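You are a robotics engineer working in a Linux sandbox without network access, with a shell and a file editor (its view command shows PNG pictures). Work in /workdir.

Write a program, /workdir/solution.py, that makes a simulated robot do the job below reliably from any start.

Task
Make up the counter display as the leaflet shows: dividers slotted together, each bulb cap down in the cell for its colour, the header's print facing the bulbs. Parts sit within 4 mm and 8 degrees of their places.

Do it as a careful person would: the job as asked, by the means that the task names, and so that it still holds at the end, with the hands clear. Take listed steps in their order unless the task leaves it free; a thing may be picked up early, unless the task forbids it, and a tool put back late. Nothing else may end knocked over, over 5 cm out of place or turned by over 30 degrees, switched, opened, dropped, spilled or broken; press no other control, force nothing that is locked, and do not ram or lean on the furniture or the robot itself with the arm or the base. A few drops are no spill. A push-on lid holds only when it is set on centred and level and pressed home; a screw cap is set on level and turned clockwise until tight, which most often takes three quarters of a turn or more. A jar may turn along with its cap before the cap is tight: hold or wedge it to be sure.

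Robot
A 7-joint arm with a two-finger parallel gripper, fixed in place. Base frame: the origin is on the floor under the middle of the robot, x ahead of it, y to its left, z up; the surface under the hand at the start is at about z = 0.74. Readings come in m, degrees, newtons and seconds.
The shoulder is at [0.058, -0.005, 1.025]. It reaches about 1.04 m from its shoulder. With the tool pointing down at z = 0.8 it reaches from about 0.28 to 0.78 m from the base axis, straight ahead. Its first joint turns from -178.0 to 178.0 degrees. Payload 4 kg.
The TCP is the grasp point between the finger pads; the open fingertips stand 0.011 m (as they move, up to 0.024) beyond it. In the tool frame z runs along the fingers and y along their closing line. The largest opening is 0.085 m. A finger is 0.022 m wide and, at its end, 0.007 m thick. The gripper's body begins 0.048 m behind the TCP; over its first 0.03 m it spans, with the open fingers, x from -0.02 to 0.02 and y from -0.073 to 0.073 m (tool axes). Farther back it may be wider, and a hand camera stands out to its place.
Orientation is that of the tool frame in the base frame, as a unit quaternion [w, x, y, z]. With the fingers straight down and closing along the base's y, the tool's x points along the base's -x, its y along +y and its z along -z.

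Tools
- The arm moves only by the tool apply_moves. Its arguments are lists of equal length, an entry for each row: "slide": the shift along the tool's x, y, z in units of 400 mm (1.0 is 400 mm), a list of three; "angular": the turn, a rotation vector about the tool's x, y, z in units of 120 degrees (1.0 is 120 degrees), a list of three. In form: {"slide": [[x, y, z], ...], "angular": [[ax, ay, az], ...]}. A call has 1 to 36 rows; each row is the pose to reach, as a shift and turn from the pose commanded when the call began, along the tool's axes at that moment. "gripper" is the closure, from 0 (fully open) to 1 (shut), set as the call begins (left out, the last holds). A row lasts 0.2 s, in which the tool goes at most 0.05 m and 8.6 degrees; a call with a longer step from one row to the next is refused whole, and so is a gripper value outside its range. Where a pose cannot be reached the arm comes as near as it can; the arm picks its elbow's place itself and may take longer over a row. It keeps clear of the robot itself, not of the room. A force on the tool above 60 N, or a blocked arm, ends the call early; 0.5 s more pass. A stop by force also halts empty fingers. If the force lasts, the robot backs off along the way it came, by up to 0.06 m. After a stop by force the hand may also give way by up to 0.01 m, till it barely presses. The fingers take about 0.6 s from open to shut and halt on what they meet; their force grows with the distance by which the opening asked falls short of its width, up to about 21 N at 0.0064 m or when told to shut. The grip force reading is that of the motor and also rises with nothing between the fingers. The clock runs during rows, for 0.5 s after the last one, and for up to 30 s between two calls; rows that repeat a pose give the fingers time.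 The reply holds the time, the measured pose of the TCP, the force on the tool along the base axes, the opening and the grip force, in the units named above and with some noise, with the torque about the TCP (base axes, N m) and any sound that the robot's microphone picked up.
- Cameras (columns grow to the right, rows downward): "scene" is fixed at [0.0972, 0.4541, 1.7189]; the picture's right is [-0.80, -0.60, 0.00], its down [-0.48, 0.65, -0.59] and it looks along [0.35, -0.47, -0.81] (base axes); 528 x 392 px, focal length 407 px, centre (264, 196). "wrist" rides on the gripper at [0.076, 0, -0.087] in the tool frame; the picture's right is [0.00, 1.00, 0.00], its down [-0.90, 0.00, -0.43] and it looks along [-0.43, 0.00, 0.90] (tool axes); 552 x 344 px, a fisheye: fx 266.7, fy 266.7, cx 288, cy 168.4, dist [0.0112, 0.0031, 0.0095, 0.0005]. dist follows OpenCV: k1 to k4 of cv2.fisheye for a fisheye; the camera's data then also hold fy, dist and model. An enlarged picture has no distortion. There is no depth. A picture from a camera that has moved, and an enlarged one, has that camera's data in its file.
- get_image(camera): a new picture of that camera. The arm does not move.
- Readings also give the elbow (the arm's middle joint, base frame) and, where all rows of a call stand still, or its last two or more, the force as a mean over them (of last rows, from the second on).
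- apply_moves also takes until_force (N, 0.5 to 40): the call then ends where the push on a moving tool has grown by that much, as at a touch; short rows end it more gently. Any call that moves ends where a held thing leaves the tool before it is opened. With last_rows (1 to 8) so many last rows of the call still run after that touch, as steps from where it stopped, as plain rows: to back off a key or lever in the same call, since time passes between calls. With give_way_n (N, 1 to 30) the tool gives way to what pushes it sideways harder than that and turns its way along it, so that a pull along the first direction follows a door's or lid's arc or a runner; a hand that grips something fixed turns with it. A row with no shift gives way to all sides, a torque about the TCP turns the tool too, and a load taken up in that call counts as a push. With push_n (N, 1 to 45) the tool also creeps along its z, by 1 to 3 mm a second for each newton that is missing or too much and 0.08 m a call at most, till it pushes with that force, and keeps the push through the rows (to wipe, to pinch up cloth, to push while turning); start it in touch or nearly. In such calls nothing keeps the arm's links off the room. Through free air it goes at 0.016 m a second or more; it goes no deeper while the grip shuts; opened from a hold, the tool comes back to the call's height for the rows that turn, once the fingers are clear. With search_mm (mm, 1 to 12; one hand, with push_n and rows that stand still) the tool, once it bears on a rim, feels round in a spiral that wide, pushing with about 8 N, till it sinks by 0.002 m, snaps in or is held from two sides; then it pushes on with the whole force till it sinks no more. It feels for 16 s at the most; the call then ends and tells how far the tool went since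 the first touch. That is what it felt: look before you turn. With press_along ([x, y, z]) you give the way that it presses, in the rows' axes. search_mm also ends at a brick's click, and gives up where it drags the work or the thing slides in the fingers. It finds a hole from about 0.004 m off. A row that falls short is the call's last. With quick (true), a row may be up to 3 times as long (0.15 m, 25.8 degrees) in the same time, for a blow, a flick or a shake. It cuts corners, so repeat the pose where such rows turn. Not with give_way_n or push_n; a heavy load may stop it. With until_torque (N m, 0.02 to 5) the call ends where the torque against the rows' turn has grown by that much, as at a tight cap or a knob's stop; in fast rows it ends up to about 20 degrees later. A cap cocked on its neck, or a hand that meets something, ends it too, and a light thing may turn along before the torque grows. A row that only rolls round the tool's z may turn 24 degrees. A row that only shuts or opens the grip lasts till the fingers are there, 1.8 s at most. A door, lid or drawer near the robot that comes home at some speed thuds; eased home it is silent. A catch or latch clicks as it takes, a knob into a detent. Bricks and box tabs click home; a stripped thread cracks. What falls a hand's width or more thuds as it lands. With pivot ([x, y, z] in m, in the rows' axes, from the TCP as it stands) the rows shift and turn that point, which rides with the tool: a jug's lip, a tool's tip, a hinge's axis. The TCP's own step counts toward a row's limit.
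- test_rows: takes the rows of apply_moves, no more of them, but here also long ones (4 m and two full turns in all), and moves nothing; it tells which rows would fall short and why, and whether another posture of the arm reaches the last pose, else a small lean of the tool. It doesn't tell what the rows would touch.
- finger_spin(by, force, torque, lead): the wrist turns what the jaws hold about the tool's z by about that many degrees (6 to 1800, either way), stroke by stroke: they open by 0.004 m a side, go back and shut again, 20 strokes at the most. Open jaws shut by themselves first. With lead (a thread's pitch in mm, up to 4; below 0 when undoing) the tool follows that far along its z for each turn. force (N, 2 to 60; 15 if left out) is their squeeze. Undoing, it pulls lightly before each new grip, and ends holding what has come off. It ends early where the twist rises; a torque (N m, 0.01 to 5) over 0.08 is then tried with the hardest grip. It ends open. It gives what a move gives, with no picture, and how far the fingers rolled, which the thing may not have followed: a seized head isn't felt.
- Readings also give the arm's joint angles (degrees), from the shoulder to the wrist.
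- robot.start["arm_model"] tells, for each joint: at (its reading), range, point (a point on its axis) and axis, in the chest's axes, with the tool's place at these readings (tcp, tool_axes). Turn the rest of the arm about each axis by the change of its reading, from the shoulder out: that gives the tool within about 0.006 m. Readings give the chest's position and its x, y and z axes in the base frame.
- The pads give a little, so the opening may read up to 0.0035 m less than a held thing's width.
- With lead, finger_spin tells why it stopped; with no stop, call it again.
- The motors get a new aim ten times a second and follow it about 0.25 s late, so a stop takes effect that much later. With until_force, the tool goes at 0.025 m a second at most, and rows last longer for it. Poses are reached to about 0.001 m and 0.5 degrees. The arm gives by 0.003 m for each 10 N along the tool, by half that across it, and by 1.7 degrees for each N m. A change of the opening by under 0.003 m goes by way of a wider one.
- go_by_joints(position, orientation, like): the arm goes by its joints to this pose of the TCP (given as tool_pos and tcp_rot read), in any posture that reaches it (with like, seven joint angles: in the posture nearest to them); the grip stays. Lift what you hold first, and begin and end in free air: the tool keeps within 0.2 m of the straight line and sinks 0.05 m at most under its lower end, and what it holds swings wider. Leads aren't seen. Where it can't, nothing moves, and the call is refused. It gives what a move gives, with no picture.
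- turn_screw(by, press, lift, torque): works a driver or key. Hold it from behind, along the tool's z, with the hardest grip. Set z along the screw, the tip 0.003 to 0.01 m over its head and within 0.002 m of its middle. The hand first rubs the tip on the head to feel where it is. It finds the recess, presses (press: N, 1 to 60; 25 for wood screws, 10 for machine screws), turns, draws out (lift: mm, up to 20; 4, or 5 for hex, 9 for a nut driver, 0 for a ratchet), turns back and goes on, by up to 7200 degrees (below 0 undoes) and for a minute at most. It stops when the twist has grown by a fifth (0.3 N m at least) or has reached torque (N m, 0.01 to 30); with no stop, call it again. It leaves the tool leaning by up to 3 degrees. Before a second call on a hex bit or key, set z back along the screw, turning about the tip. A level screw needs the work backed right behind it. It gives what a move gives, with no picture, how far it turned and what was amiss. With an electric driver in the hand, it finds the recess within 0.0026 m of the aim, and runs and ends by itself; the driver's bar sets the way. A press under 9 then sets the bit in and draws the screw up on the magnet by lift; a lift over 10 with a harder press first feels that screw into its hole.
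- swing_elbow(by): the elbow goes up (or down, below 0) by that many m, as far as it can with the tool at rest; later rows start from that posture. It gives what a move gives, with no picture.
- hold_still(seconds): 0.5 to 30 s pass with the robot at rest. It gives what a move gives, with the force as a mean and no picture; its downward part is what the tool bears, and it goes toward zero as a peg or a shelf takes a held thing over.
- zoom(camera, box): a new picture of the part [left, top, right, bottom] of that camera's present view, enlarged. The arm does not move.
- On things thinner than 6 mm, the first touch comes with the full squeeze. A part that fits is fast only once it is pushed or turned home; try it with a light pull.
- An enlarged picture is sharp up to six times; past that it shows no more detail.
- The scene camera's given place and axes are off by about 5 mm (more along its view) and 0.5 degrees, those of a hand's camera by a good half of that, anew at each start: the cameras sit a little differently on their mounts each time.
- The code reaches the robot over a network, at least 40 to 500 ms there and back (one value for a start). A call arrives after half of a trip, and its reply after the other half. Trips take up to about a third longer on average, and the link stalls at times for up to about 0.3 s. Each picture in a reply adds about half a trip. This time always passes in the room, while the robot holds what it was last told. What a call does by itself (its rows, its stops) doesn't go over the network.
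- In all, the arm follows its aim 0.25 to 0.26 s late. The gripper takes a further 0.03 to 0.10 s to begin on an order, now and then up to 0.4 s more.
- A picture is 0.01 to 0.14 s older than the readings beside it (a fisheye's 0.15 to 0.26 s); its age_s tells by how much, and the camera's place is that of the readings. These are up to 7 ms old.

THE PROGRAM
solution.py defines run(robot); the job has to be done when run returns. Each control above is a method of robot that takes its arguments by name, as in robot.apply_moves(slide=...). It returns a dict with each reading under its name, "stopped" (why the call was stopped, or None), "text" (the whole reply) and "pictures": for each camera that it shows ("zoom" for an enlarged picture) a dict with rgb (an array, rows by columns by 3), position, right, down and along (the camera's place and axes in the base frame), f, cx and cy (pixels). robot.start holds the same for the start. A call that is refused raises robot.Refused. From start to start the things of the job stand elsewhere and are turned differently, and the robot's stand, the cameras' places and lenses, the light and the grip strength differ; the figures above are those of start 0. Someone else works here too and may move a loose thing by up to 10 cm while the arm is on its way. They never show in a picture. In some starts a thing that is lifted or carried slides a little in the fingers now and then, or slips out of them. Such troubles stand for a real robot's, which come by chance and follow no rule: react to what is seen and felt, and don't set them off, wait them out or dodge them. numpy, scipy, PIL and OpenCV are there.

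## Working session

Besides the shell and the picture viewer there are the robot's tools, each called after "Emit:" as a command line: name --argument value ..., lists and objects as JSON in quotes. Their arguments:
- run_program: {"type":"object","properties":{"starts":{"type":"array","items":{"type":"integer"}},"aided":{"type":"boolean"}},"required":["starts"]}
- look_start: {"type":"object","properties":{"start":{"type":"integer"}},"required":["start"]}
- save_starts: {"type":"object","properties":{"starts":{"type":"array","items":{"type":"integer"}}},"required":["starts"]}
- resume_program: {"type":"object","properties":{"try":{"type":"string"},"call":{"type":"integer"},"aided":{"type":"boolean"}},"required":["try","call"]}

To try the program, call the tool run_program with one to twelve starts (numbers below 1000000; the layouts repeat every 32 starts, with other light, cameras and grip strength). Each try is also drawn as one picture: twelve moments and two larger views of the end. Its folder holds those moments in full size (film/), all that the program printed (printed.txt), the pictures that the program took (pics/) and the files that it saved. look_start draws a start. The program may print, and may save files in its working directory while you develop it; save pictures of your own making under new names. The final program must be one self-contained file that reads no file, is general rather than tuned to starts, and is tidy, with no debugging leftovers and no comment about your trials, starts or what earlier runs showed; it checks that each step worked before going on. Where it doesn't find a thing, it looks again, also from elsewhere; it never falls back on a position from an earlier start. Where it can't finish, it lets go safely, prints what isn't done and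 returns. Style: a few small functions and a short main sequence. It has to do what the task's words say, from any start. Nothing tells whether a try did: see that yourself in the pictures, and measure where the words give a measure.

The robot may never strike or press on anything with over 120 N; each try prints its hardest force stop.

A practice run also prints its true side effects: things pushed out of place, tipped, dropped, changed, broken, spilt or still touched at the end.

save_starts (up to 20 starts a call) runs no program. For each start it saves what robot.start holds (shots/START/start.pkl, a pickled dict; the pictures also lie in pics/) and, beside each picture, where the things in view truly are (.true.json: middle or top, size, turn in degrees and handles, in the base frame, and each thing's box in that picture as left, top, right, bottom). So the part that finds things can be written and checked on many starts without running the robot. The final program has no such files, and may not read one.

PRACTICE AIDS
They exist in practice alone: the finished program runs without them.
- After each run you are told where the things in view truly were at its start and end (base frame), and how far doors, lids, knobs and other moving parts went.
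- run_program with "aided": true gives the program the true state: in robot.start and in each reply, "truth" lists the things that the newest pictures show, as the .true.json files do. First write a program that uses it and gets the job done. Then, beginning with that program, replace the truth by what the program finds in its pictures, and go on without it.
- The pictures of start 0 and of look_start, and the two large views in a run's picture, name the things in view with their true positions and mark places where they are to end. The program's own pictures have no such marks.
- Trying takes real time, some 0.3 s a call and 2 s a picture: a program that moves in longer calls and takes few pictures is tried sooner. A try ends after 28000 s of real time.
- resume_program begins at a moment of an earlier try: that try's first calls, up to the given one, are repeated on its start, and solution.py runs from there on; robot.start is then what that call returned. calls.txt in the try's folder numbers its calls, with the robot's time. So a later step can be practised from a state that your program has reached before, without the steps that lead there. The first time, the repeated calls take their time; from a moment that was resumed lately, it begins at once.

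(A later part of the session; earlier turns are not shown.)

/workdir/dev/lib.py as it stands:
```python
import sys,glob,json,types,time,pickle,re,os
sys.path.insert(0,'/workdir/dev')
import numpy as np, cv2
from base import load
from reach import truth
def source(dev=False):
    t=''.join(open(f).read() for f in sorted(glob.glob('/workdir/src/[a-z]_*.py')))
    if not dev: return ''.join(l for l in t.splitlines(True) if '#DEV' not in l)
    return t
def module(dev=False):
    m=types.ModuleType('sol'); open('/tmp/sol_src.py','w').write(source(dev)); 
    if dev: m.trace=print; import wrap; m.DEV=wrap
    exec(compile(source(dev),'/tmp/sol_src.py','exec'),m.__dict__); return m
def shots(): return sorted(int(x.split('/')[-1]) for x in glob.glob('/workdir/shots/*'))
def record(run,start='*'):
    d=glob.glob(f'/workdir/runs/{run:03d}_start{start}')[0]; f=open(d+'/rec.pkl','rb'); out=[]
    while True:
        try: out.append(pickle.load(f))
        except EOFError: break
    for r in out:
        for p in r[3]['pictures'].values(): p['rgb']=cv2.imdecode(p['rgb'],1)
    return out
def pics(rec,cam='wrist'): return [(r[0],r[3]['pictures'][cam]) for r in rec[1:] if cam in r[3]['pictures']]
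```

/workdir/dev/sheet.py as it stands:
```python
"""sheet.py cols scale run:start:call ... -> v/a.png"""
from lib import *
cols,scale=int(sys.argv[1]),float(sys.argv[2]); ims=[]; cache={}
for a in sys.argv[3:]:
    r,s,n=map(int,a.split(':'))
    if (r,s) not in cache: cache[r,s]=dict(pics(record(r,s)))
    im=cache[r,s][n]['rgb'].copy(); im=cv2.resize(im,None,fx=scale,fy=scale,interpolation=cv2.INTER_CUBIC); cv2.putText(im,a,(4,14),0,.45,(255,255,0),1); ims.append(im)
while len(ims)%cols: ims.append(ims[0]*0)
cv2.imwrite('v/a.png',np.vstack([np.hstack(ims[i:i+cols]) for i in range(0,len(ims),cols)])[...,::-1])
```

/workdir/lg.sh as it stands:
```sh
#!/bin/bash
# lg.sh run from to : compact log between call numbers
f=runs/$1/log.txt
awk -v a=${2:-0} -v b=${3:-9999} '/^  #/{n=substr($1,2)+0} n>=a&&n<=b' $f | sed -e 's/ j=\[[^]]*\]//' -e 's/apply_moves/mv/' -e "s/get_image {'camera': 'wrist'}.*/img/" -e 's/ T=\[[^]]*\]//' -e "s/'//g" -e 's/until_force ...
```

```bash
cd /workdir; ./lg.sh 065_start1015 118 157 190; python dev/sheet.py 2 1.6 065:1015:175 065:1015:177 065:1015:180 065:1015:234 2>&1 | tail -3
```

```text
  #118 mv {rows: 7} t=254.2 p=[0.5365, 0.4211, 0.8818] F=[-0.2, 1.0, -0.5] w=0.0185 g=0.1  
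  #119 img
   strip fit [-0.0015  0.003   0.0148  1.2264  0.106  -0.0023] [0.9583 0.5833 1.     0.7083] [np.float32(0.0074487627), np.float32(0.58991873)]
NOTE strip 0.88 [0.503 0.428 0.757] top toward 172 slope -1.2
   TRUE strip err mm [-0.3 -1.  -2.8] {name: short divider, centre: [0.504, 0.427, 0.754], size: [0.184, 0.003, 0.026], yaw: -98.0, tilt: 113, foot_top_z: [0.748, 0.76]}
GRIP (0.014, 180, 5, -45, 180) 51.277951609899326
GRIP ((-0.089), -24, 24, 0, 2) 30.500000000000007
NOTE edge plan ((-0.089), -24, 24, 0, 2) [8.9, 21.6, 0.0, 0.0, 0.0, 0.0]
  #120 mv {gripper: 0.635, rows: 19} t=263.9 p=[0.5266, 0.3683, 0.9688] F=[-0.5, 0.5, -0.9] w=0.0306 g=0.0  
  #121 mv {gripper: 0.635, rows: 17} t=268.0 p=[0.5127, 0.3172, 0.9697] F=[-0.4, -0.7, -0.5] w=0.0306 g=0.1  
  #122 mv {gripper: 0.635, rows: 8} t=270.3 p=[0.5103, 0.3115, 0.8075] F=[1.0, 0.0, -0.5] w=0.0306 g=0.1  
  #123 mv {uf: 3.0, rows: 14} t=273.9 p=[0.4966, 0.3284, 0.7754] F=[0.7, -0.7, 0.5] w=0.0306 g=0.1  
NOTE edge grip off [-0.0006 -0.0008  0.0004]
  #124 mv {gripper: 1.0, rows: 1} t=275.0 p=[0.4966, 0.3286, 0.7778] F=[-1.8, -0.6, 3.3] w=0.0026 g=25.3  
  #125 mv {rows: 8} t=277.4 p=[0.4976, 0.3289, 0.8093] F=[-0.1, 0.0, 0.0] w=0.0026 g=24.9  
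  #126 mv {rows: 23} t=282.8 p=[0.5411, 0.1656, 0.8505] F=[0.3, -0.2, -0.9] w=0.0026 g=25.5  
  #127 img
   tray fit [ 0.0005 -0.0011  0.0914] [24. 15.  0. 16. 40.] [24. 16.  0. 16. 55.]
   held None tray [ 0.0005 -0.0011]
   TRUE held divider moved in hand mm (tool axes) [ -8.2  -0.4 -18. ] left after look None tilt 175
  #128 mv {uf: 3.0, rows: 9} t=285.7 p=[0.5437, 0.1645, 0.8158] F=[-0.3, 0.1, -0.1] w=0.0026 g=24.9 stopped in row 9: force; the commanded pose now lies on the rows line, as far along as the
NOTE flipped
  #129 mv {rows: 7} t=287.8 p=[0.5449, 0.1752, 0.8178] F=[-0.5, 1.0, 0.0] w=0.0026 g=25.0  
  #130 mv {gripper: 0.588, rows: 1} t=289.1 p=[0.5449, 0.1751, 0.8178] F=[0.9, 0.1, -0.3] w=0.0346 g=0.1  
  #131 mv {rows: 5} t=290.8 p=[0.5554, 0.1886, 0.862] F=[0.2, -0.4, -0.4] w=0.0346 g=0.1  
  #132 mv {rows: 20} t=295.6 p=[0.4445, 0.1368, 0.9293] F=[0.4, 0.3, 0.4] w=0.0346 g=0.0  
  #133 img
   strip fit [-0.0013 -0.0001  0.0013  0.1178 -0.2388  0.0097] [1.     1.     0.9583 0.9583] [np.float32(0.010437459), np.float32(0.44220355)]
NOTE strip 0.88 [0.445 0.174 0.791] top toward -98 slope -0.1
   TRUE strip err mm [-0.8 -0.2 -2.3] {name: short divider, centre: [0.446, 0.174, 0.789], size: [0.184, 0.003, 0.026], yaw: -8.0, tilt: 90, foot_top_z: [0.788, 0.791]}
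GRIP (0.014, 180, 0, -45, 180) 42.6045019587834
  #134 mv {gripper: 0.635, rows: 19} t=301.1 p=[0.4363, 0.1349, 0.9698] F=[0.4, -0.3, -0.5] w=0.0306 g=0.0  
  #135 mv {gripper: 0.635, rows: 17} t=305.3 p=[0.4265, 0.1358, 0.9698] F=[-1.5, 0.4, -0.5] w=0.0306 g=0.0  
  #136 mv {gripper: 0.635, rows: 8} t=307.6 p=[0.4242, 0.1348, 0.8295] F=[-0.5, 0.3, -1.0] w=0.0306 g=0.0  
  #137 mv {uf: 4.0, rows: 9} t=310.1 p=[0.4304, 0.1673, 0.7979] F=[0.0, -0.7, 0.1] w=0.0306 g=0.1  
  #138 mv {gripper: 0.788, rows: 1} t=311.3 p=[0.4307, 0.1675, 0.7991] F=[0.9, 1.0, 2.2] w=0.0183 g=1.7  
  #139 mv {rows: 4} t=312.8 p=[0.4306, 0.1674, 0.7991] F=[0.7, 1.1, 3.1] w=0.0183 g=1.4  
  #140 mv {gripper: 0.841, rows: 1} t=314.5 p=[0.431, 0.1678, 0.7982] F=[0.7, 2.8, 2.3] w=0.0141 g=1.0  
  #141 mv {rows: 4} t=316.1 p=[0.4318, 0.1684, 0.7995] F=[-0.8, 0.1, 0.8] w=0.0136 g=0.1  
  #142 mv {gripper: 0.894, rows: 1} t=317.0 p=[0.4319, 0.1691, 0.8001] F=[-0.4, 1.8, 2.0] w=0.0095 g=0.7  
  #143 mv {rows: 4} t=318.5 p=[0.4311, 0.1698, 0.8014] F=[0.1, -0.1, 0.3] w=0.0093 g=0.1  
  #144 mv {gripper: 0.941, rows: 1} t=320.2 p=[0.4314, 0.1707, 0.8016] F=[-0.6, 0.1, 1.7] w=0.0058 g=0.8  
  #145 mv {rows: 4} t=321.9 p=[0.4314, 0.172, 0.8024] F=[-0.4, 0.1, -0.1] w=0.0052 g=0.1  
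  #146 mv {rows: 9} t=324.4 p=[0.4333, 0.1854, 0.8107] F=[0.5, 0.2, -0.5] w=0.0052 g=0.6  
  #147 mv {uf: 4.0, rows: 4} t=326.0 p=[0.4327, 0.1885, 0.8287] F=[-0.1, -0.4, 0.0] w=0.0052 g=0.1  
  #148 mv {gripper: 1.0, rows: 1} t=326.9 p=[0.4327, 0.1886, 0.8286] F=[0.6, 0.7, 0.6] w=0.0002 g=22.6  
  #149 mv {gripper: 0.776, rows: 1} t=328.0 p=[0.4327, 0.1886, 0.8286] F=[0.2, -0.4, -0.1] w=0.0189 g=0.0  
  #150 mv {rows: 5} t=329.7 p=[0.435, 0.1885, 0.8788] F=[-0.1, -0.6, 0.8] w=0.0189 g=0.1  
  #151 mv {rows: 20} t=334.5 p=[0.4276, 0.1895, 1.0063] F=[-0.5, 0.6, 0.6] w=0.0189 g=0.2  
  #152 mv {rows: 9} t=337.0 p=[0.4243, 0.1894, 1.0212] F=[0.0, 0.5, -0.1] w=0.0189 g=0.2  
  #153 img
   stray 0.27412167 [0.3812 0.1628 0.742 ]
  #154 mv {rows: 18} t=343.6 p=[0.4384, 0.1879, 1.0204] F=[0.0, -0.1, 0.0] w=0.0189 g=0.1  
  #155 mv {rows: 9} t=346.1 p=[0.4431, 0.1875, 1.0204] F=[-0.9, 0.7, -0.3] w=0.0189 g=0.1  
  #156 img
   stray 0.25696868 [0.4572 0.0668 0.742 ]
  #157 mv {rows: 9} t=351.0 p=[0.5302, 0.4293, 1.0227] F=[-0.7, -0.6, -1.1] w=0.0189 g=0.0  
```

View /workdir/v/a.png

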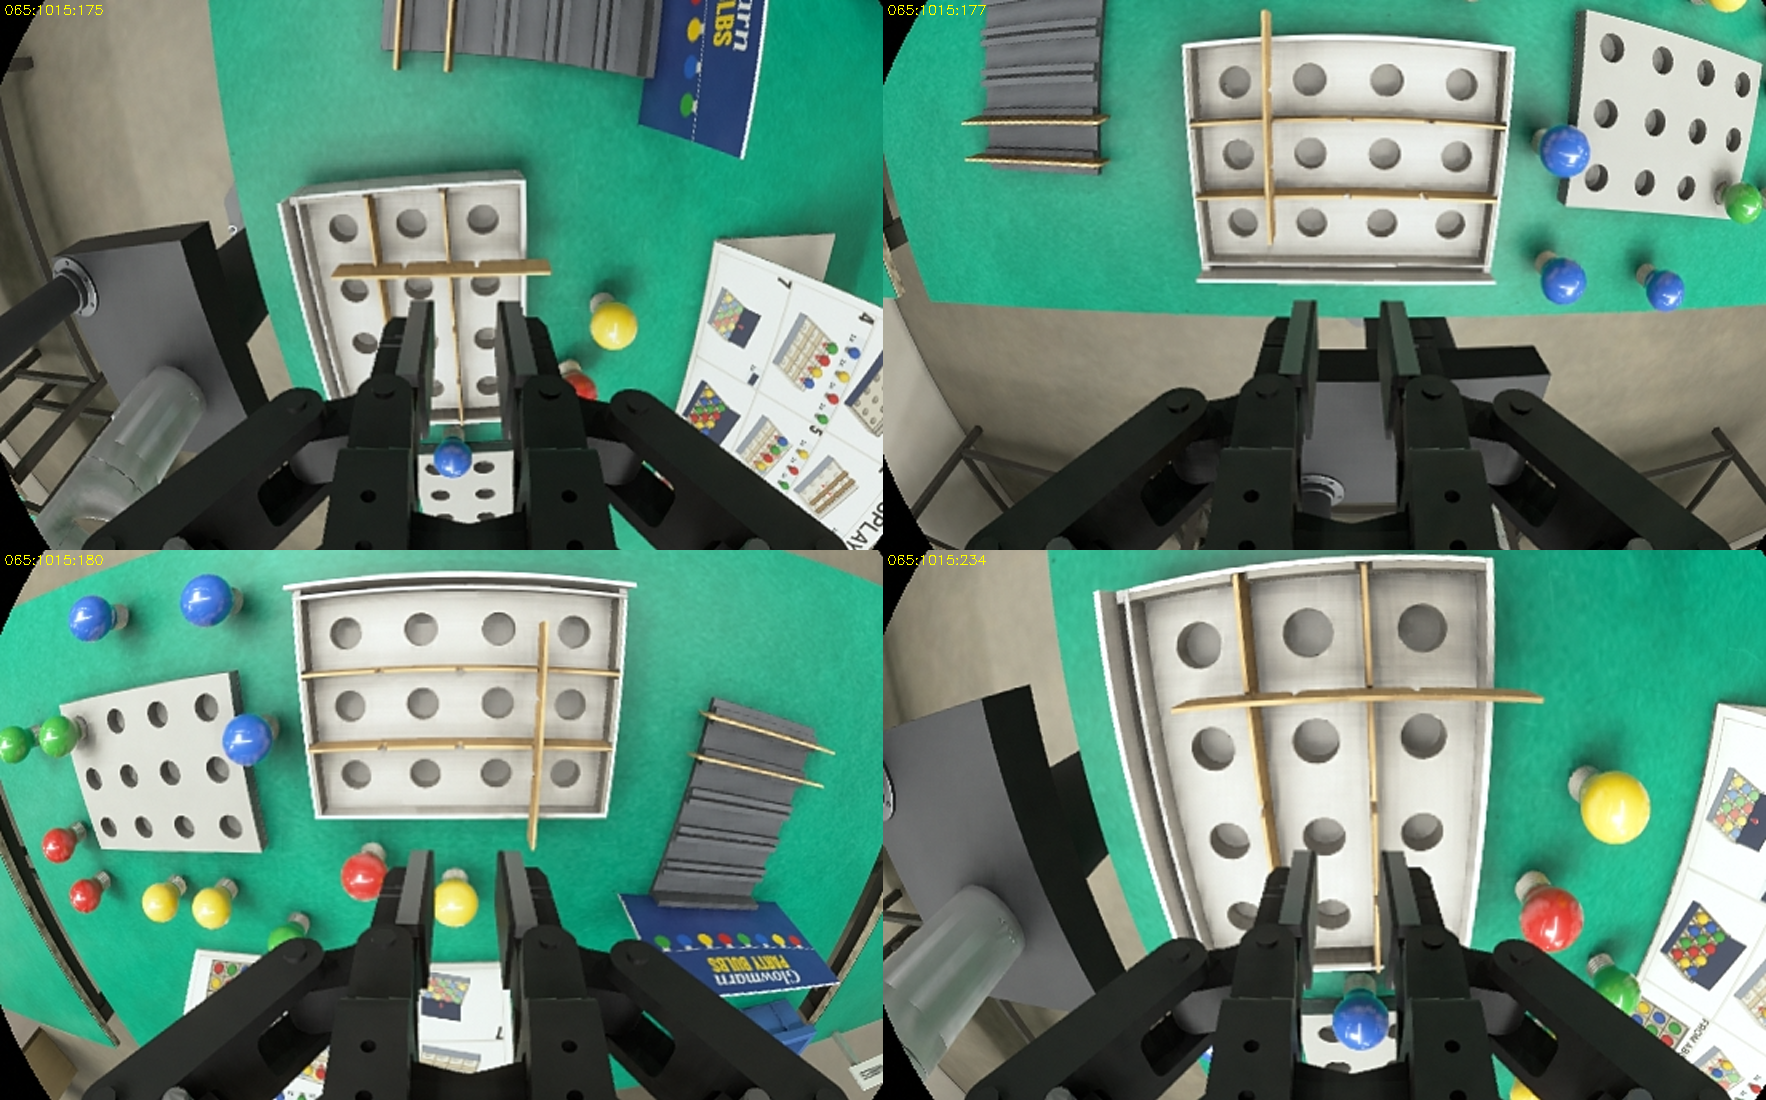

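```bash
cd /workdir; grep -n -A3 -E "NOTE strip 0.88 \[0.31" runs/065_start1019/log.txt | cut -c1-200 | head; ./lg.sh 065_start1019 175 215 150 | grep -E "img|stray|gripper: 1.0" | head -40; echo; ./lg.sh 065_start1028 195 240 150 | grep -E "img|stray|gripper: 1.0|NOTE" | head -40; cat src/i_seat.py src/f_put.py
```

```text
275:NOTE strip 0.88 [0.31  0.537 0.791] top toward -144 slope -0.6
276-   TRUE strip err mm [ 0.2  0.5 -2. ] {'name': 'short divider', 'centre': [0.309, 0.537, 0.789], 'size': [0.184, 0.003, 0.026], 'yaw': -54.0, 'tilt': 90, 'foot_top_z': [0.788, 0.791]}
277-GRIP (0.062, 180, 0, -45, 180) 50.185114055814815
278-  #163 apply_moves {'gripper': 0.635, 'rows': 19} t=376.9 p=[0.2401, 0.5656, 0.8317] F=[-0.2, -0.6, 0.7] T=[0.02, 0.01, 0.03] w=0.0306 g=0.0 j=[68, 49, -33, 108, 102, 56, -45]  
  #176 mv {gripper: 1.0, rows: 1} t=398.3 p=[0.2846, 0.5952, 0.8293] F=[-0.1, 0.3, -0.4] w=0.0001 g=27.5  
  #180 img
   stray 0.37456343 [0.2136 0.4549 0.758 ]
  #183 img
   stray 0.31993502 [0.3196 0.5509 0.774 ]
  #185 img
   stray 0.1141529 [-0.054   0.6716  0.742 ]
  #188 img
   stray 0.09358266 [-0.054   0.6676  0.742 ]
  #190 img
   stray 0.30738452 [0.23   0.4857 0.742 ]
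  #193 img
   stray 0.35059422 [0.228  0.4957 0.742 ]
  #195 img
  #197 img
  #199 img
   stray 0.091245554 [-0.0529  0.6671  0.742 ]
  #202 img
   stray 0.14578684 [-0.0509  0.6711  0.742 ]
  #204 img
   stray 0.37420863 [0.229  0.4857 0.742 ]
  #207 img
   stray 0.3480121 [0.229  0.4957 0.742 ]
  #209 img
   stray 0.3689029 [0.3181 0.5518 0.774 ]
  #212 img
   stray 0.3168424 [0.3101 0.5518 0.774 ]
  #214 img

NOTE seized 0.0025
  #199 mv {gripper: 1.0, rows: 1} t=400.8 p=[0.3823, 0.3327, 0.8315] F=[0.5, -0.2, 3.5] w=0.0 g=32.4  
  #203 img
   stray 0.3293057 [0.2655 0.4048 0.758 ]
  #206 img
   stray 0.2436261 [0.2735 0.4228 0.742 ]
  #208 img
   stray 0.10074189 [0.2044 0.6573 0.774 ]
  #211 img
   stray 0.050636195 [0.2064 0.4053 0.79  ]
  #213 img
   stray 0.15021695 [0.3276 0.3241 0.774 ]
  #216 img
   stray 0.18110435 [0.3236 0.4141 0.742 ]
  #218 img
  #220 img
  #222 img
   stray 0.041453436 [0.1999 0.4348 0.79  ]
  #225 img
   stray 0.08950885 [0.2019 0.6868 0.742 ]
  #227 img
   stray 0.1802687 [0.3246 0.4151 0.742 ]
  #230 img
   stray 0.14271851 [0.3286 0.3231 0.774 ]
  #232 img
   stray 0.16067865 [0.3849 0.305  0.742 ]
  #235 img
   stray 0.2163193 [0.3869 0.373  0.742 ]
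  #237 img
  #240 img


# ---------------------------------------------------------------- seating the cards

def stands_seated(bench, kind, seat):
    """Looks from the side, where a raised end shows as a shift of the divider's top edge."""
    card = bench.tray @ seat
    sides = [card @ shift(y=y) @ turn(UP, 90) for y in (0.13, -0.13)]
    view = next(looks_along(bench, min(sides, key=lambda side: abs(norm(side[:3, 3] - SHOULDER) - 0.5)), 0.19))
    tray, _ = fit_tray([view], bench.tray, bench.arm.mount)
    card = card if tray is None else tray @ seat
    seen = fit_card(view, kind, card)
    ends = np.outer((-0.5, 0.5), CARD_SIZE[kind][0] * X)
    trace('   seated ends', None if seen is None else (placed(inv(card) @ seen, ends)[:, 1] * 1000).round(1)) #DEV
    return seen is not None and np.abs(placed(inv(card) @ seen, ends)[:, 1]).max() < 0.007


def seat_divider(bench, kind, seat, held):
    """Puts the divider in the hand into the tray, and lifts it again if it is not down at both ends."""
    arm, entry = bench.arm, RIM - FLOOR if kind == "long divider" else CARD_SIZE[kind][2]
    for _ in range(3):
        if not put(bench, seat, held, card_outline(kind), entry, lambda view, card: fit_ends(view, kind, card)):
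            break
        let_go(arm, 0.013)
        if stands_seated(bench, kind, seat):
            return
        trace('NOTE divider not seated') #DEV
        pinch = bench.tray @ seat @ inv(held)
        arm.travel(pinch @ shift(z=-0.045), CARD_GAP)
        if not lift_card(arm, kind, pinch, held):
            raise Slipped(f"a {kind} could not be lifted again")
    raise Unfinished(f"a {kind} would not go in")


def ease_header_in(bench, seat, held):
    """Lowers the header before the tray's back wall, leans it on the wall and eases it down into the slot. Where a
    corner bears on the slot's end, the moment about the bottom edge tells which way to go. True once it is down."""
    arm, (along, back) = bench.arm, bench.tray[:3, :2].T
    down = bench.tray @ seat @ inv(held)
    lever = down[:3, 3] - placed(bench.tray @ seat, -CARD_SIZE["header"][2] * UP)
    before = shift(*(BACK_RIM - SEAT - 0.006) * UP - 0.005 * back) @ down
    if not arm.feel(before, 2.5):
        return False
    arm.trim(before)
    arm.line(shift(*0.009 * back) @ arm.pose, 0.003)
    for _ in range(40):
        offset = (arm.measured - down)[:3, 3]
        if offset[2] < 0.024 or abs(offset @ along) > 0.015:
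            break
        arm.follow([shift(z=-0.002) @ arm.pose] * 3)
        moment = (arm.torque + np.cross(lever, arm.force)) @ back
        trace('   header at', ((arm.measured - down)[:3, 3] @ bench.tray[:3, :3] * 1000).round(1), arm.force, round(moment, 2)) #DEV
        if arm.force[2] > 5 or (arm.force[2] > 1.5 and abs(moment) > 0.22):
            trace('NOTE header sidestep', np.sign(moment)) #DEV
            lifted = shift(z=0.004) @ arm.pose
            arm.follow([lifted] + [shift(*0.004 * np.sign(moment) * along) @ lifted] * 2)
    arm.feel(shift(z=-0.028) @ arm.pose)
    trace('   short of seat', arm.measured[2, 3] - down[2, 3]) #DEV
    return arm.measured[2, 3] - down[2, 3] < 0.012


def seat_header(bench, seat, held):
    """Puts the header in the hand into its slot, rests it on the back wall and checks that its print shows."""
    arm = bench.arm
    for _ in range(4):
        aim(bench, seat, held, card_outline("header"), lambda view, card: None)
        if ease_header_in(bench, seat, held):
            arm.line(shift(*0.002 * bench.tray[:3, 1]) @ arm.pose, 0.001)
            trace('   leaned', ((arm.measured @ held - bench.tray @ seat)[:3, 3] @ bench.tray[:3, :3] * 1000).round(1), arm.force) #DEV
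            let_go(arm, 0.013)
            view = next(looks_along(bench, bench.tray @ shift(0, -CELL, FLOOR) @ turn(UP, 90), 0.36))
            trace('NOTE header print', print_share(view, bench.tray @ seat)) #DEV
            if print_share(view, bench.tray @ seat) < 0.1:
                raise Unfinished("the header's print is not seen behind the bulbs")
            return
        arm.line(shift(z=0.04) @ arm.pose, 0.01)
    raise Unfinished("the header would not go in")


def set_card(bench, slot, seat):
    """Takes the card from its slot in the rack to its seat in the tray, and goes after it if it slips."""
    kind = RACK_SLOTS[slot]
    for attempt in range(8):
        try:
            strip = find_stray(bench, slot, min(attempt, 2)) if attempt and kind != "header" else None
            taken = take_card(bench, slot, seat, attempt > 0) if strip is None else take_stray(bench, slot, strip, seat)
            if taken is None:
                continue
            seat_header(bench, *taken) if kind == "header" else seat_divider(bench, kind, *taken)
            bench.slots.remove(slot)
            bench.seated.append((kind, seat))
            return
        except Slipped as trouble:
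            print(f"Going after a {kind} again: {trouble}.")
            trace('NOTE card slipped') #DEV
            let_go(bench.arm, CARD_GAP)
    raise Unfinished(f"a {kind} could not be taken")


# ---------------------------------------------------------------- putting a thing into the tray

EASY_REACH = 0.48


def aim(bench, seat, held, outline, measure):
    """Carries the thing in the hand over its seat in the tray's frame and looks at both. held is its pose in
    the tool frame, and is returned as refined by measure(view, pose)."""
    arm = bench.arm
    for looked_from_above in (False, True):
        arm.load = placed(held, outline)
        arm.travel(shift(z=HOVER - placed(seat, outline)[:, 2].min()) @ bench.tray @ seat @ inv(held))
        view = arm.look()
        tray, seen = fit_tray([view], bench.tray, arm.mount, bench.filled)[0], measure(view, view.tool @ held)
        trace('   held', None if seen is None else (inv(held) @ inv(view.tool) @ seen)[:3, 3], 'tray', None if tray is None else (inv(bench.tray) @ tray)[:2, 3]) #DEV
        DEV.held(view.tool, held, seen) #DEV
        held = held if seen is None else inv(view.tool) @ seen
        bench.tray = bench.tray if tray is None else tray
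        if tray is not None or looked_from_above:
            return held
        find_tray(bench)


def put(bench, seat, held, outline, entry, measure):
    """Lowers the thing in the hand to its seat; entry is how far above it the thing may first touch.
    True once it is down, with the hand still shut."""
    arm = bench.arm
    for width in (4, 5, 7, 9):
        held = aim(bench, seat, held, outline, measure)
        down = bench.tray @ seat @ inv(held)
        if arm.feel(shift(z=entry + 0.004) @ down):
            arm.trim(shift(z=entry + 0.004) @ down)
            arm.feel(shift(z=-entry - 0.008) @ arm.pose, 5.0, 0.003)
        trace('   short of seat', arm.measured[2, 3] - down[2, 3]) #DEV
        for options in ({}, {}, {"search_mm": width}):
            if 0.005 < arm.measured[2, 3] - down[2, 3] < entry:
                arm.press(**options)
                trace('NOTE pressed', len(options), round((arm.measured[2, 3] - down[2, 3]) * 1000)) #DEV
        if arm.measured[2, 3] - down[2, 3] < 0.005:
            return True
        arm.line(shift(z=0.015) @ arm.pose)
    return False


def free_spot(bench):
    """Looks for a roomy place on the table that is easy to reach: near the hand, else farther to either side."""
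    step, spots = 0.005, []
    for azimuth in bearing(bench.arm.pose[:3, 3] - SHOULDER) + np.array([0, -25, 25]):
        target = SHOULDER + placed(turn(UP, azimuth), (EASY_REACH, 0, TABLE - SHOULDER[2]))
        view = look_at(bench, target, 0.4)
        bare, places = view.from_above(view.table(), target, 0.3, TABLE, step)
        room = step * cv2.distanceTransform(np.pad(bare > 0.5, 1).astype(np.uint8), cv2.DIST_L2, 5)[1:-1, 1:-1]
        merit = np.minimum(room, 0.09) - 2.5 * (norm((places - SHOULDER)[..., :2], axis=-1) - EASY_REACH) ** 2
        spots.append((merit.max(), places.reshape(-1, 3)[merit.argmax()]))
        trace('NOTE free spot', spots[-1], room.ravel()[merit.argmax()]) #DEV
        if merit.max() > 0.055:
            break
    return max(spots, key=lambda entry: entry[0])[1]


def put_aside(bench):
    """Lowers the thing in the hand onto a free part of the table, and lets go."""
    arm = bench.arm
    carried = turn(UP, -bearing(arm.pose[:3, 3] - SHOULDER)) @ shift(*-arm.pose[:3, 3]) @ arm.pose
    spot = free_spot(bench)
    pose = turn(UP, bearing(spot - SHOULDER)) @ carried
    arm.travel(shift(*spot + (0.07 - placed(pose, arm.load)[:, 2].min()) * UP) @ pose)
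    arm.feel(shift(*spot + 0.025 * UP) @ pose, 6.0)
    let_go(arm, arm.opening + 0.015)


def let_go(arm, width):
    """Opens a little and draws the fingers out."""
    arm.load = arm.load[:0]
    arm.grip(width)
    arm.line(shift(z=0.02) @ arm.pose @ shift(z=-0.03))
```

```bash
cd /workdir; python dev/sheet.py 2 1.6 065:1019:183 065:1019:212 065:1028:213 065:1028:216 2>&1 | tail -3; ./lg.sh 065_start1028 184 202 170;  ./lg.sh 065_start1019 162 178 170
```

```text
  #184 mv {rows: 19} t=374.9 p=[0.3737, 0.3063, 0.9279] F=[-0.1, 0.1, 0.4] w=0.0345 g=0.1  
  #185 img
   strip fit [-0.0014 -0.      0.0003  1.0839 -0.1445  0.0216] [0.9583 1.     0.9167 0.9583] [np.float32(0.012096733), np.float32(0.30126786)]
NOTE strip 0.8 [0.361 0.32  0.79 ] top toward 152 slope -1.1
   TRUE strip err mm [-0.2 -0.  -1.3] {name: short divider, centre: [0.361, 0.32, 0.789], size: [0.184, 0.003, 0.026], yaw: 62.0, tilt: 90, foot_top_z: [0.788, 0.791]}
GRIP (0.014, 180, 10, -45, 0) 59.146186683115566
  #186 mv {gripper: 0.635, rows: 20} t=380.5 p=[0.3386, 0.3625, 0.8288] F=[0.2, 0.4, -0.7] w=0.0307 g=0.1  
  #187 mv {uf: 4.0, rows: 10} t=383.1 p=[0.3623, 0.3399, 0.7974] F=[0.6, -0.7, -0.1] w=0.0307 g=0.0  
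  #188 mv {gripper: 0.788, rows: 1} t=384.2 p=[0.363, 0.3404, 0.7981] F=[0.6, -0.7, 1.4] w=0.0179 g=0.9  
  #189 mv {rows: 4} t=385.6 p=[0.3627, 0.3405, 0.798] F=[0.5, -0.6, 1.4] w=0.0181 g=1.3  
  #190 mv {gripper: 0.841, rows: 1} t=387.2 p=[0.3634, 0.3401, 0.799] F=[1.3, -1.4, 5.6] w=0.0146 g=2.5  
  #191 mv {rows: 4} t=388.6 p=[0.3646, 0.3406, 0.8] F=[-0.1, 0.2, 0.9] w=0.0134 g=0.6  
  #192 mv {gripper: 0.894, rows: 1} t=390.2 p=[0.3643, 0.3398, 0.7993] F=[-1.8, 1.1, -0.3] w=0.0093 g=0.0  
  #193 mv {rows: 4} t=391.6 p=[0.3658, 0.3392, 0.8017] F=[-0.7, 0.6, 0.4] w=0.0093 g=0.1  
  #194 mv {gripper: 0.941, rows: 1} t=393.0 p=[0.3665, 0.34, 0.8021] F=[1.1, -1.4, 2.3] w=0.0038 g=2.6  
  #195 mv {rows: 4} t=394.5 p=[0.3675, 0.339, 0.8033] F=[0.4, 0.3, 0.0] w=0.0025 g=1.1  
  #196 mv {rows: 9} t=396.9 p=[0.38, 0.3323, 0.8112] F=[-0.6, -0.2, -0.3] w=0.0025 g=1.7  
NOTE seized 0.0025
  #197 mv {gripper: 0.918, rows: 1} t=398.3 p=[0.38, 0.3324, 0.8112] F=[0.0, -0.1, 0.0] w=0.0077 g=0.1  
  #198 mv {uf: 4.0, rows: 4} t=399.7 p=[0.3823, 0.332, 0.8301] F=[0.1, 0.6, 0.2] w=0.0077 g=0.1  
  #199 mv {gripper: 1.0, rows: 1} t=400.8 p=[0.3823, 0.3327, 0.8315] F=[0.5, -0.2, 3.5] w=0.0 g=32.4  
  #200 mv {gripper: 0.776, rows: 1} t=401.8 p=[0.3818, 0.3325, 0.8292] F=[-0.2, -0.5, -0.4] w=0.0189 g=0.1  
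  #201 mv {rows: 5} t=403.5 p=[0.3836, 0.3371, 0.8779] F=[0.1, -0.4, -0.5] w=0.0189 g=0.0  
  #202 mv {rows: 10} t=406.2 p=[0.3759, 0.3307, 1.0215] F=[1.1, 0.3, 0.1] w=0.0189 g=0.0  
  #162 img
   strip fit [-0.0016 -0.0005  0.001   0.5563  0.4715  0.0089] [1.     0.9583 0.9583 1.    ] [np.float32(0.0060708225), np.float32(0.46146905)]
NOTE strip 0.88 [0.31  0.537 0.791] top toward -144 slope -0.6
   TRUE strip err mm [ 0.2  0.5 -2. ] {name: short divider, centre: [0.309, 0.537, 0.789], size: [0.184, 0.003, 0.026], yaw: -54.0, tilt: 90, foot_top_z: [0.788, 0.791]}
GRIP (0.062, 180, 0, -45, 180) 50.185114055814815
  #163 mv {gripper: 0.635, rows: 19} t=376.9 p=[0.2401, 0.5656, 0.8317] F=[-0.2, -0.6, 0.7] w=0.0306 g=0.0  
  #164 mv {uf: 4.0, rows: 9} t=379.5 p=[0.2674, 0.5808, 0.7995] F=[-0.3, -0.5, -0.5] w=0.0306 g=0.0  
  #165 mv {rows: 2} t=380.8 p=[0.2652, 0.5818, 0.7988] F=[0.2, -0.8, 0.0] w=0.0306 g=0.0  
  #166 mv {gripper: 0.788, rows: 1} t=382.1 p=[0.2651, 0.5818, 0.7989] F=[-0.2, 0.2, -0.4] w=0.0181 g=0.2  
  #167 mv {rows: 4} t=383.8 p=[0.2662, 0.5816, 0.7992] F=[0.1, 0.3, 0.4] w=0.0181 g=0.4  
  #168 mv {gripper: 0.841, rows: 1} t=385.1 p=[0.2662, 0.5816, 0.7992] F=[0.2, 0.8, -0.4] w=0.0132 g=0.0  
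  #169 mv {rows: 4} t=386.8 p=[0.2681, 0.5827, 0.8004] F=[-1.0, 0.1, 0.4] w=0.0132 g=0.6  
  #170 mv {gripper: 0.894, rows: 1} t=388.0 p=[0.2673, 0.5828, 0.8012] F=[-0.8, 0.4, -0.5] w=0.0084 g=0.2  
  #171 mv {rows: 4} t=389.7 p=[0.2689, 0.5837, 0.8024] F=[0.7, 0.5, 0.5] w=0.0084 g=0.3  
  #172 mv {gripper: 0.941, rows: 1} t=390.8 p=[0.2684, 0.5846, 0.8031] F=[0.1, 1.7, 2.2] w=0.0022 g=13.9  
  #173 mv {rows: 4} t=392.5 p=[0.2697, 0.5844, 0.8044] F=[-0.7, -0.5, -1.4] w=0.006 g=0.3  
  #174 mv {rows: 9} t=395.4 p=[0.2815, 0.5929, 0.8114] F=[-0.5, -0.8, 0.4] w=0.006 g=0.0  
  #175 mv {uf: 4.0, rows: 4} t=397.0 p=[0.2848, 0.5948, 0.8298] F=[-0.7, -0.2, 0.7] w=0.006 g=0.1  
  #176 mv {gripper: 1.0, rows: 1} t=398.3 p=[0.2846, 0.5952, 0.8293] F=[-0.1, 0.3, -0.4] w=0.0001 g=27.5  
  #177 mv {gripper: 0.776, rows: 1} t=399.7 p=[0.2846, 0.5952, 0.8294] F=[-0.2, -0.8, 0.2] w=0.0185 g=0.1  
  #178 mv {rows: 5} t=401.6 p=[0.2834, 0.593, 0.881] F=[-0.2, 0.4, 0.4] w=0.0185 g=0.0  
```

View /workdir/v/a.png

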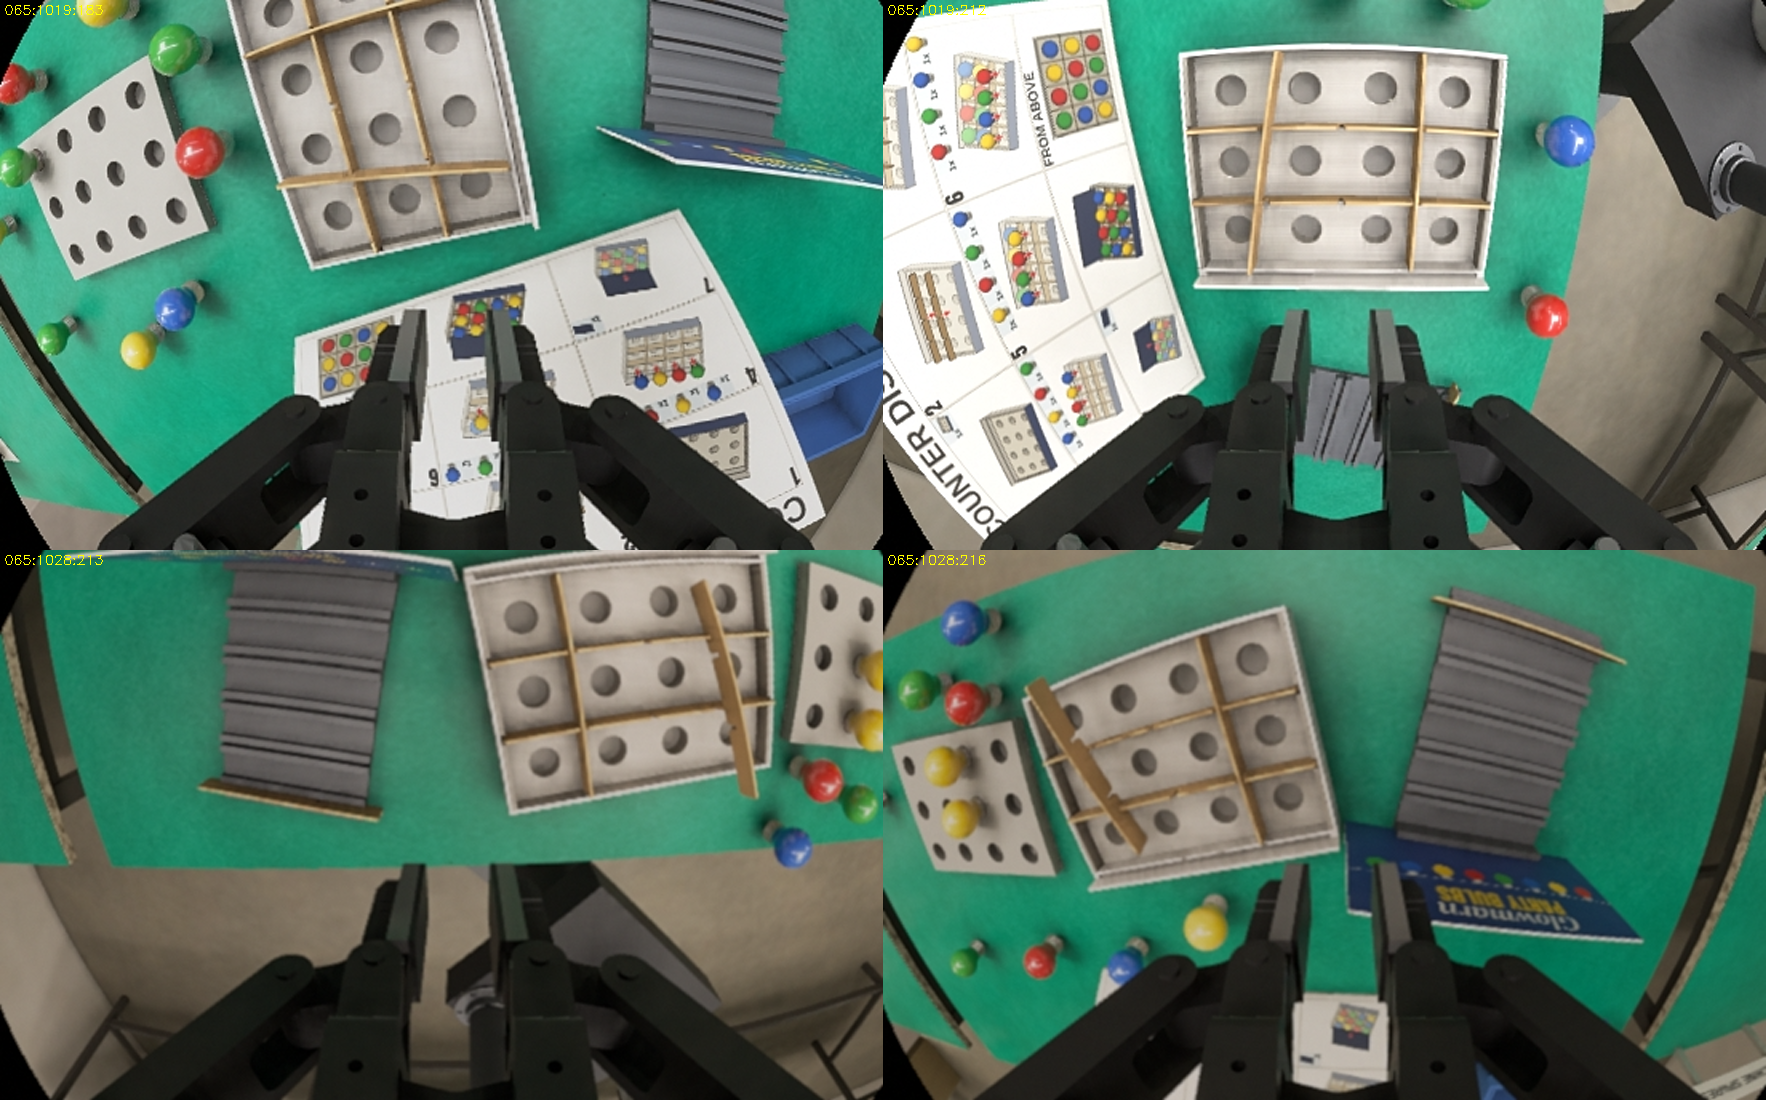

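```bash
cd /workdir; cat src/c_arm.py; cat dev/t_rests.py; grep -c "seized" runs/065_*/log.txt
```

```text
# ---------------------------------------------------------------- the arm

SHOULDER, UPPER_ARM, FOREARM, HAND = np.array([0.06, 0.0, 1.025]), 0.4208, 0.3143, 0.3096
DOWN = turn(Y, 180)
OPEN, CRUISE = 0.085, TABLE + 0.23
HOVER = TABLE + 0.088  # a carried thing waits with its lowest point at this height
CAMERA, CAMERA_LEAN, SIGHT = np.array([0.0762, 0.0, -0.0865]), 25.5, unit(np.array([-0.2, 0.0, 1.0]))
FINGER_ROW = 205  # the hand's pictures are free of the fingers above this row


def tips(opening):
    """How far the fingertips stand beyond the TCP."""
    return np.sqrt(0.0575 ** 2 - (opening / 2 - 0.0057) ** 2) - 0.033


def hand_outline(opening):
    """Points on the gripper, the wrist and the cameras, in the tool frame."""
    end, side = tips(opening), opening / 2
    heights = [-0.24, -0.11, -0.088, -0.064, end - 0.050, end - 0.037, end - 0.033, end]
    depths = [0.042, 0.042, 0.036, 0.020, 0.018, 0.013, 0.011, 0.011]
    widths = [0.042, 0.042, 0.060, 0.064 + side / 5, side + 0.032, side + 0.018, side + 0.007, side + 0.007]
    sections = [box(-0.007, 0.007, -side - y, side + y, end - z) for y in (0.01, 0.013) for z in (0.013, 0.025)]
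    sections += [box(0.058, 0.102, -0.024, 0.024, z) for z in (-0.08, -0.10, -0.12)]
    sections += [box(-0.058, 0.0, -0.025, 0.025, z) for z in (-0.09, -0.125)]
    sections += [box(0.0, 0.078, -0.047, 0.047, z) for z in (-0.14, -0.17)]
    for z in np.r_[heights, np.arange(-0.22, end, 0.012)]:
        x, y = np.interp(z, heights, depths), np.interp(z, heights, widths)
        sections.append(box(-x, x, -y, y, z))
    return np.concatenate(sections + [strokes(section, 4)[:, 0] for section in sections])


def twist(pose):
    """The last joint's turn from its stop (0 to 360) with the elbow up, or None if the pose is out of reach."""
    wrist = pose[:3, 3] - HAND * pose[:3, 2] - SHOULDER
    span = norm(wrist)
    if not 0.27 < span < 0.726:
        return None
    along = (UPPER_ARM ** 2 - FOREARM ** 2 + span ** 2) / (2 * span)
    elbow = along * unit(wrist) + np.sqrt(UPPER_ARM ** 2 - along ** 2) * unit(UP - wrist * wrist[2] / span ** 2)
    forearm = unit(wrist - elbow) @ pose[:3, :3]
    return bearing(-forearm) % 360 if -0.40 < forearm[2] < 0.985 else None


def strain(pose):
    """A cost for being near the last joint's stop; infinite out of reach."""
    angle = twist(pose)
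    return np.inf if angle is None else 3 * max(0.0, 18 - abs(wrap(angle)))


def polar(pose, angle):
    """The pose as azimuth, radius, height, yaw and lean; the yaw is counted on for the given twist."""
    offset, z = pose[:3, 3] - SHOULDER, pose[:3, 2]
    lean = unit(np.cross(z, UP)) * np.degrees(np.arccos(np.clip(-z[2], -1, 1)))
    yaw, azimuth = bearing((turn(-lean) @ pose @ DOWN)[:3, 0]), bearing(offset)
    return np.array([azimuth, norm(offset[:2]), pose[2, 3], azimuth + angle + wrap(yaw - azimuth - angle), *lean])


def from_polar(azimuth, radius, height, yaw, *lean):
    x, y, _ = SHOULDER + radius * turn(UP, azimuth)[:3, 0]
    return shift(x, y, height) @ turn(lean) @ turn(UP, yaw) @ DOWN


def viewpoint(target, distance, angle, slant=0):
    """A tool pose with about the given twist and outward lean whose camera sees the target past the fingers."""
    for lean in sorted(range(-30, 70, 5), key=lambda lean: abs(lean - slant)):
        pose = (shift(*target) @ turn(UP, bearing(target - SHOULDER)) @ turn(Y, -lean) @ turn(UP, angle) @ DOWN
                @ shift(*-(CAMERA + distance * SIGHT)))
        if twist(pose) is not None:
            return pose
    raise Unfinished("a place to be looked at is out of reach")


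class Arm:
    """Keeps track of the commanded pose, on which all rows build, and of the latest readings."""

    def __init__(self, robot):
        self.robot, self.mount, self.gains, self.bias = robot, np.zeros(6), np.ones(3), np.zeros(3)
        self.keep_off, self.load = [], np.zeros((0, 3))
        self._read(robot.start)
        self.pose = self.measured

    def _read(self, reply):
        self.measured = shift(*reply["tool_pos"] + self.bias)
        self.measured[:3, :3] = Rotation.from_quat(np.roll(reply["tcp_rot"], -1)).as_matrix()
        self.opening, self.joints = reply["gripper_width"], reply["joint angles"]
        self.force, self.torque = np.array(reply["force"]), np.array(reply["torque"])
        if len(self.load) and (self.opening < 0.0012 or "left the tool" in (reply["stopped"] or "")):
            self.pose, self.load = self.measured, self.load[:0]
            raise Slipped("a thing slipped out of the fingers")
        return reply

    def look(self):
        """A picture from the hand, with the tool's pose at that moment."""
        view = View(self.robot.get_image(camera="wrist")["pictures"]["wrist"], self.mount, self.gains)
        camera = shift(*view.picture["position"])
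        camera[:3, :3] = np.transpose([view.picture[key] for key in ("right", "down", "along")])
        view.tool = camera @ inv(shift(*CAMERA) @ turn(Y, -CAMERA_LEAN) @ turn(UP, 90))
        self.bias += 0.2 * (view.tool - self.measured)[:3, 3].clip(-0.001, 0.001)
        self.pose, self.measured = between(self.pose, view.tool, 0.6), view.tool
        return view

    def follow(self, path, **options):
        """Runs through the poses, one a row. False if the arm stopped short."""
        while path:
            steps = itertools.takewhile(lambda step: norm(turn_of(step)) < 135, inv(self.pose) @ path[:36])
            slides, turns = zip(*[(list(step[:3, 3] / 0.4), list(turn_of(step) / 120)) for step in steps])
            reply = self._read(self.robot.apply_moves(slide=list(slides), angular=list(turns), **options))
            self.pose, path = path[len(slides) - 1], path[len(slides):]
            if reply["stopped"] or apart(self.pose, self.measured) > 0.008:
                self.pose = self.measured
                return False
        return True

    def glide(self, way, pace=0.046, **options):
        """Follows a finely given way from the present pose at an even pace, easing in and out."""
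        way = [self.pose] + way
        steps = [inv(a) @ b for a, b in zip(way, way[1:])]
        effort = np.cumsum([0] + [max(norm(s[:3, 3]) / pace, norm(turn_of(s)) / 7.8, 1e-6) for s in steps])
        rows = np.r_[0.5, np.ones(int(effort[-1])), 0.5, 0.1, 0.0]
        marks = np.interp(np.cumsum(rows) / rows.sum() * effort[-1], effort, np.arange(len(way)))
        before = np.minimum(marks.astype(int), len(way) - 2)
        return self.follow([between(way[i], way[i + 1], mark - i) for i, mark in zip(before, marks)], **options)

    def line(self, goal, pace=0.03, **options):
        return self.glide([goal], pace, **options)

    def feel(self, goal, force=4.0, step=0.005):
        """Goes slowly in a straight line. False if it met something on the way."""
        count = int(apart(self.pose, goal) / step) + 1
        return self.follow([between(self.pose, goal, (i + 1) / count) for i in range(count)], until_force=force)

    def tangled(self):
        """Whether the shoulder or the wrist is flipped over, so that its joints would soon meet their stops."""
        swivel = wrap(self.joints[0] - bearing(self.pose[:3, 3] - SHOULDER))
        return abs(swivel) > 90 or abs(self.joints[4]) > 110 or self.joints[5] < -20

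    def untangle(self):
        """Brings the arm back to its usual posture, high up and near the base."""
        self.line(shift(z=max(0.01, CRUISE - self.pose[2, 3])) @ self.pose)
        azimuth, _, _, yaw, *_ = polar(self.pose, 180)
        places = [from_polar(azimuth, radius, height, yaw, 0, 0, 0)
                  for radius, height in ((0.45, 1.08), (0.48, 1.05), (0.51, 1.02), (0.42, 1.1), (0.45, 1.02))]
        for start, goal in itertools.product(places, places):
            if goal is places[0]:
                self.line(shift(*(start - self.pose)[:3, 3]) @ self.pose)
            quaternion = np.roll(Rotation.from_matrix(goal[:3, :3]).as_quat(), 1)
            with contextlib.suppress(self.robot.Refused):
                self._read(self.robot.go_by_joints(position=list(goal[:3, 3]), orientation=list(quaternion),
                                                   like=[azimuth, 20, 0, 80, 0, 80, twist(goal) - 180]))
                self.pose = self.measured
                return

    def travel(self, goal, opening=None):
        """Goes up, round the base and down to the goal. Where the way is blocked or out of reach, the arm
        draws in and the hand leans less."""
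        if self.tangled():
            trace('NOTE untangle', self.joints) #DEV
            self.untangle()
        start, end = polar(self.pose, self.joints[6] + 180), polar(goal, twist(goal) or 180)
        outline = np.r_[hand_outline(self.opening), self.load]
        height = max(min(start[2], end[2]), CRUISE, HOVER + 0.02 + outline[:, 2].max())
        corners = [start, end]
        if max(norm((goal - self.pose)[:2, 3]) / 0.03, abs(end[3] - start[3]) / 15, norm((end - start)[4:]) / 10) > 1:
            corners[1:1] = [np.r_[c[:2], max(c[2], height), c[3:]] for c in corners]
        way = []
        for a, b in zip(corners, corners[1:]):
            for place in np.linspace(a, b, 21)[1:]:
                while place[1] > 0.45 and (twist(from_polar(*place)) is None or
                                           clearance(placed(from_polar(*place), outline), self.keep_off) < 0.012):
                    place[1] -= 0.004
                while norm(place[4:]) > 10 and twist(from_polar(*place)) is None:
                    place[4:] *= 0.9
                way.append(from_polar(*place))
        return self.glide(way + [goal], **({} if opening is None else {"gripper": 1 - opening / OPEN}))

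    def trim(self, goal, point=None):
        """Shifts sideways until a point of the tool frame, else the load's foot, is where the goal would have it."""
        if point is None:
            heights = placed(goal, self.load)[:, 2]
            point = self.load[heights < heights.min() + 0.002].mean(0)
        for _ in range(2):
            x, y, _ = placed(goal, point) - placed(self.measured, point)
            if np.hypot(x, y) > 0.0007:
                self.follow([shift(0.8 * x, 0.8 * y) @ self.pose] * 2)

    def press(self, **options):
        """Pushes down lightly for a moment; with search_mm it also feels round for an opening."""
        still = [[0.0, 0.0, 0.0]] * 6
        self._read(self.robot.apply_moves(slide=still, angular=still, push_n=7, press_along=list(-self.pose[2, :3]),
                                          **options))
        self.pose = self.measured

    def grip(self, opening):
        self.follow([self.pose], gripper=1 - opening / OPEN)
        return self.opening
from lib import *
from multiprocessing import Pool
import json
m=module()
def job(s):
    T=json.load(open(glob.glob(f'/workdir/shots/{s}/**/*scene*.true.json',recursive=True)[0]))
    T=T if isinstance(T,list) else T.get('things',T)
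    g=lambda n:[t for t in T if n in t['name']]
    if not g('tray') or not g('header'): return s,None
    t,h=g('tray')[0],g('header')[0]
    class A: keep_off=[]; opening=0.03
    b=m.Bench(A()); b.tray=m.standing(*t['centre'][:2],t['yaw'])@m.shift(0,-0.0035); b.rack=m.standing(*h['centre'][:2],h['yaw'])@m.shift(0,-0.1235)
    top=m.FLOOR+0.026
    jobs=[(slot,m.shift(0,y,top)) for slot,y in ((0.042,.031),(0.084,-.031))]+[(slot,m.shift(x,0,top)@m.turn(m.UP,90)) for slot,x in ((0.0,-.062),(-0.042,0),(-0.084,.062))]
    out=[]
    for slot,seat in jobs:
        k=m.RACK_SLOTS[slot]
        R=m.rests(k); R=R if len(R)==8 else R[:8]+R[8::2]
        out.append(''.join('x' if m.plan_card_grip(b,slot,m.on_edge(b.tray@r),seat,'lying') else '.' for r in R) if slot in (0.084,0.0,-0.084) else '')
        b.slots.remove(slot); b.seated.append((k,seat))
    return s,out
if __name__=='__main__':
    with Pool(2) as p:
        for r in p.imap(job,range(32)): print(r,flush=True)
runs/065_start1001/log.txt:0
runs/065_start1004/log.txt:0
runs/065_start1006/log.txt:0
runs/065_start1015/log.txt:0
runs/065_start1019/log.txt:0
runs/065_start1028/log.txt:1
```

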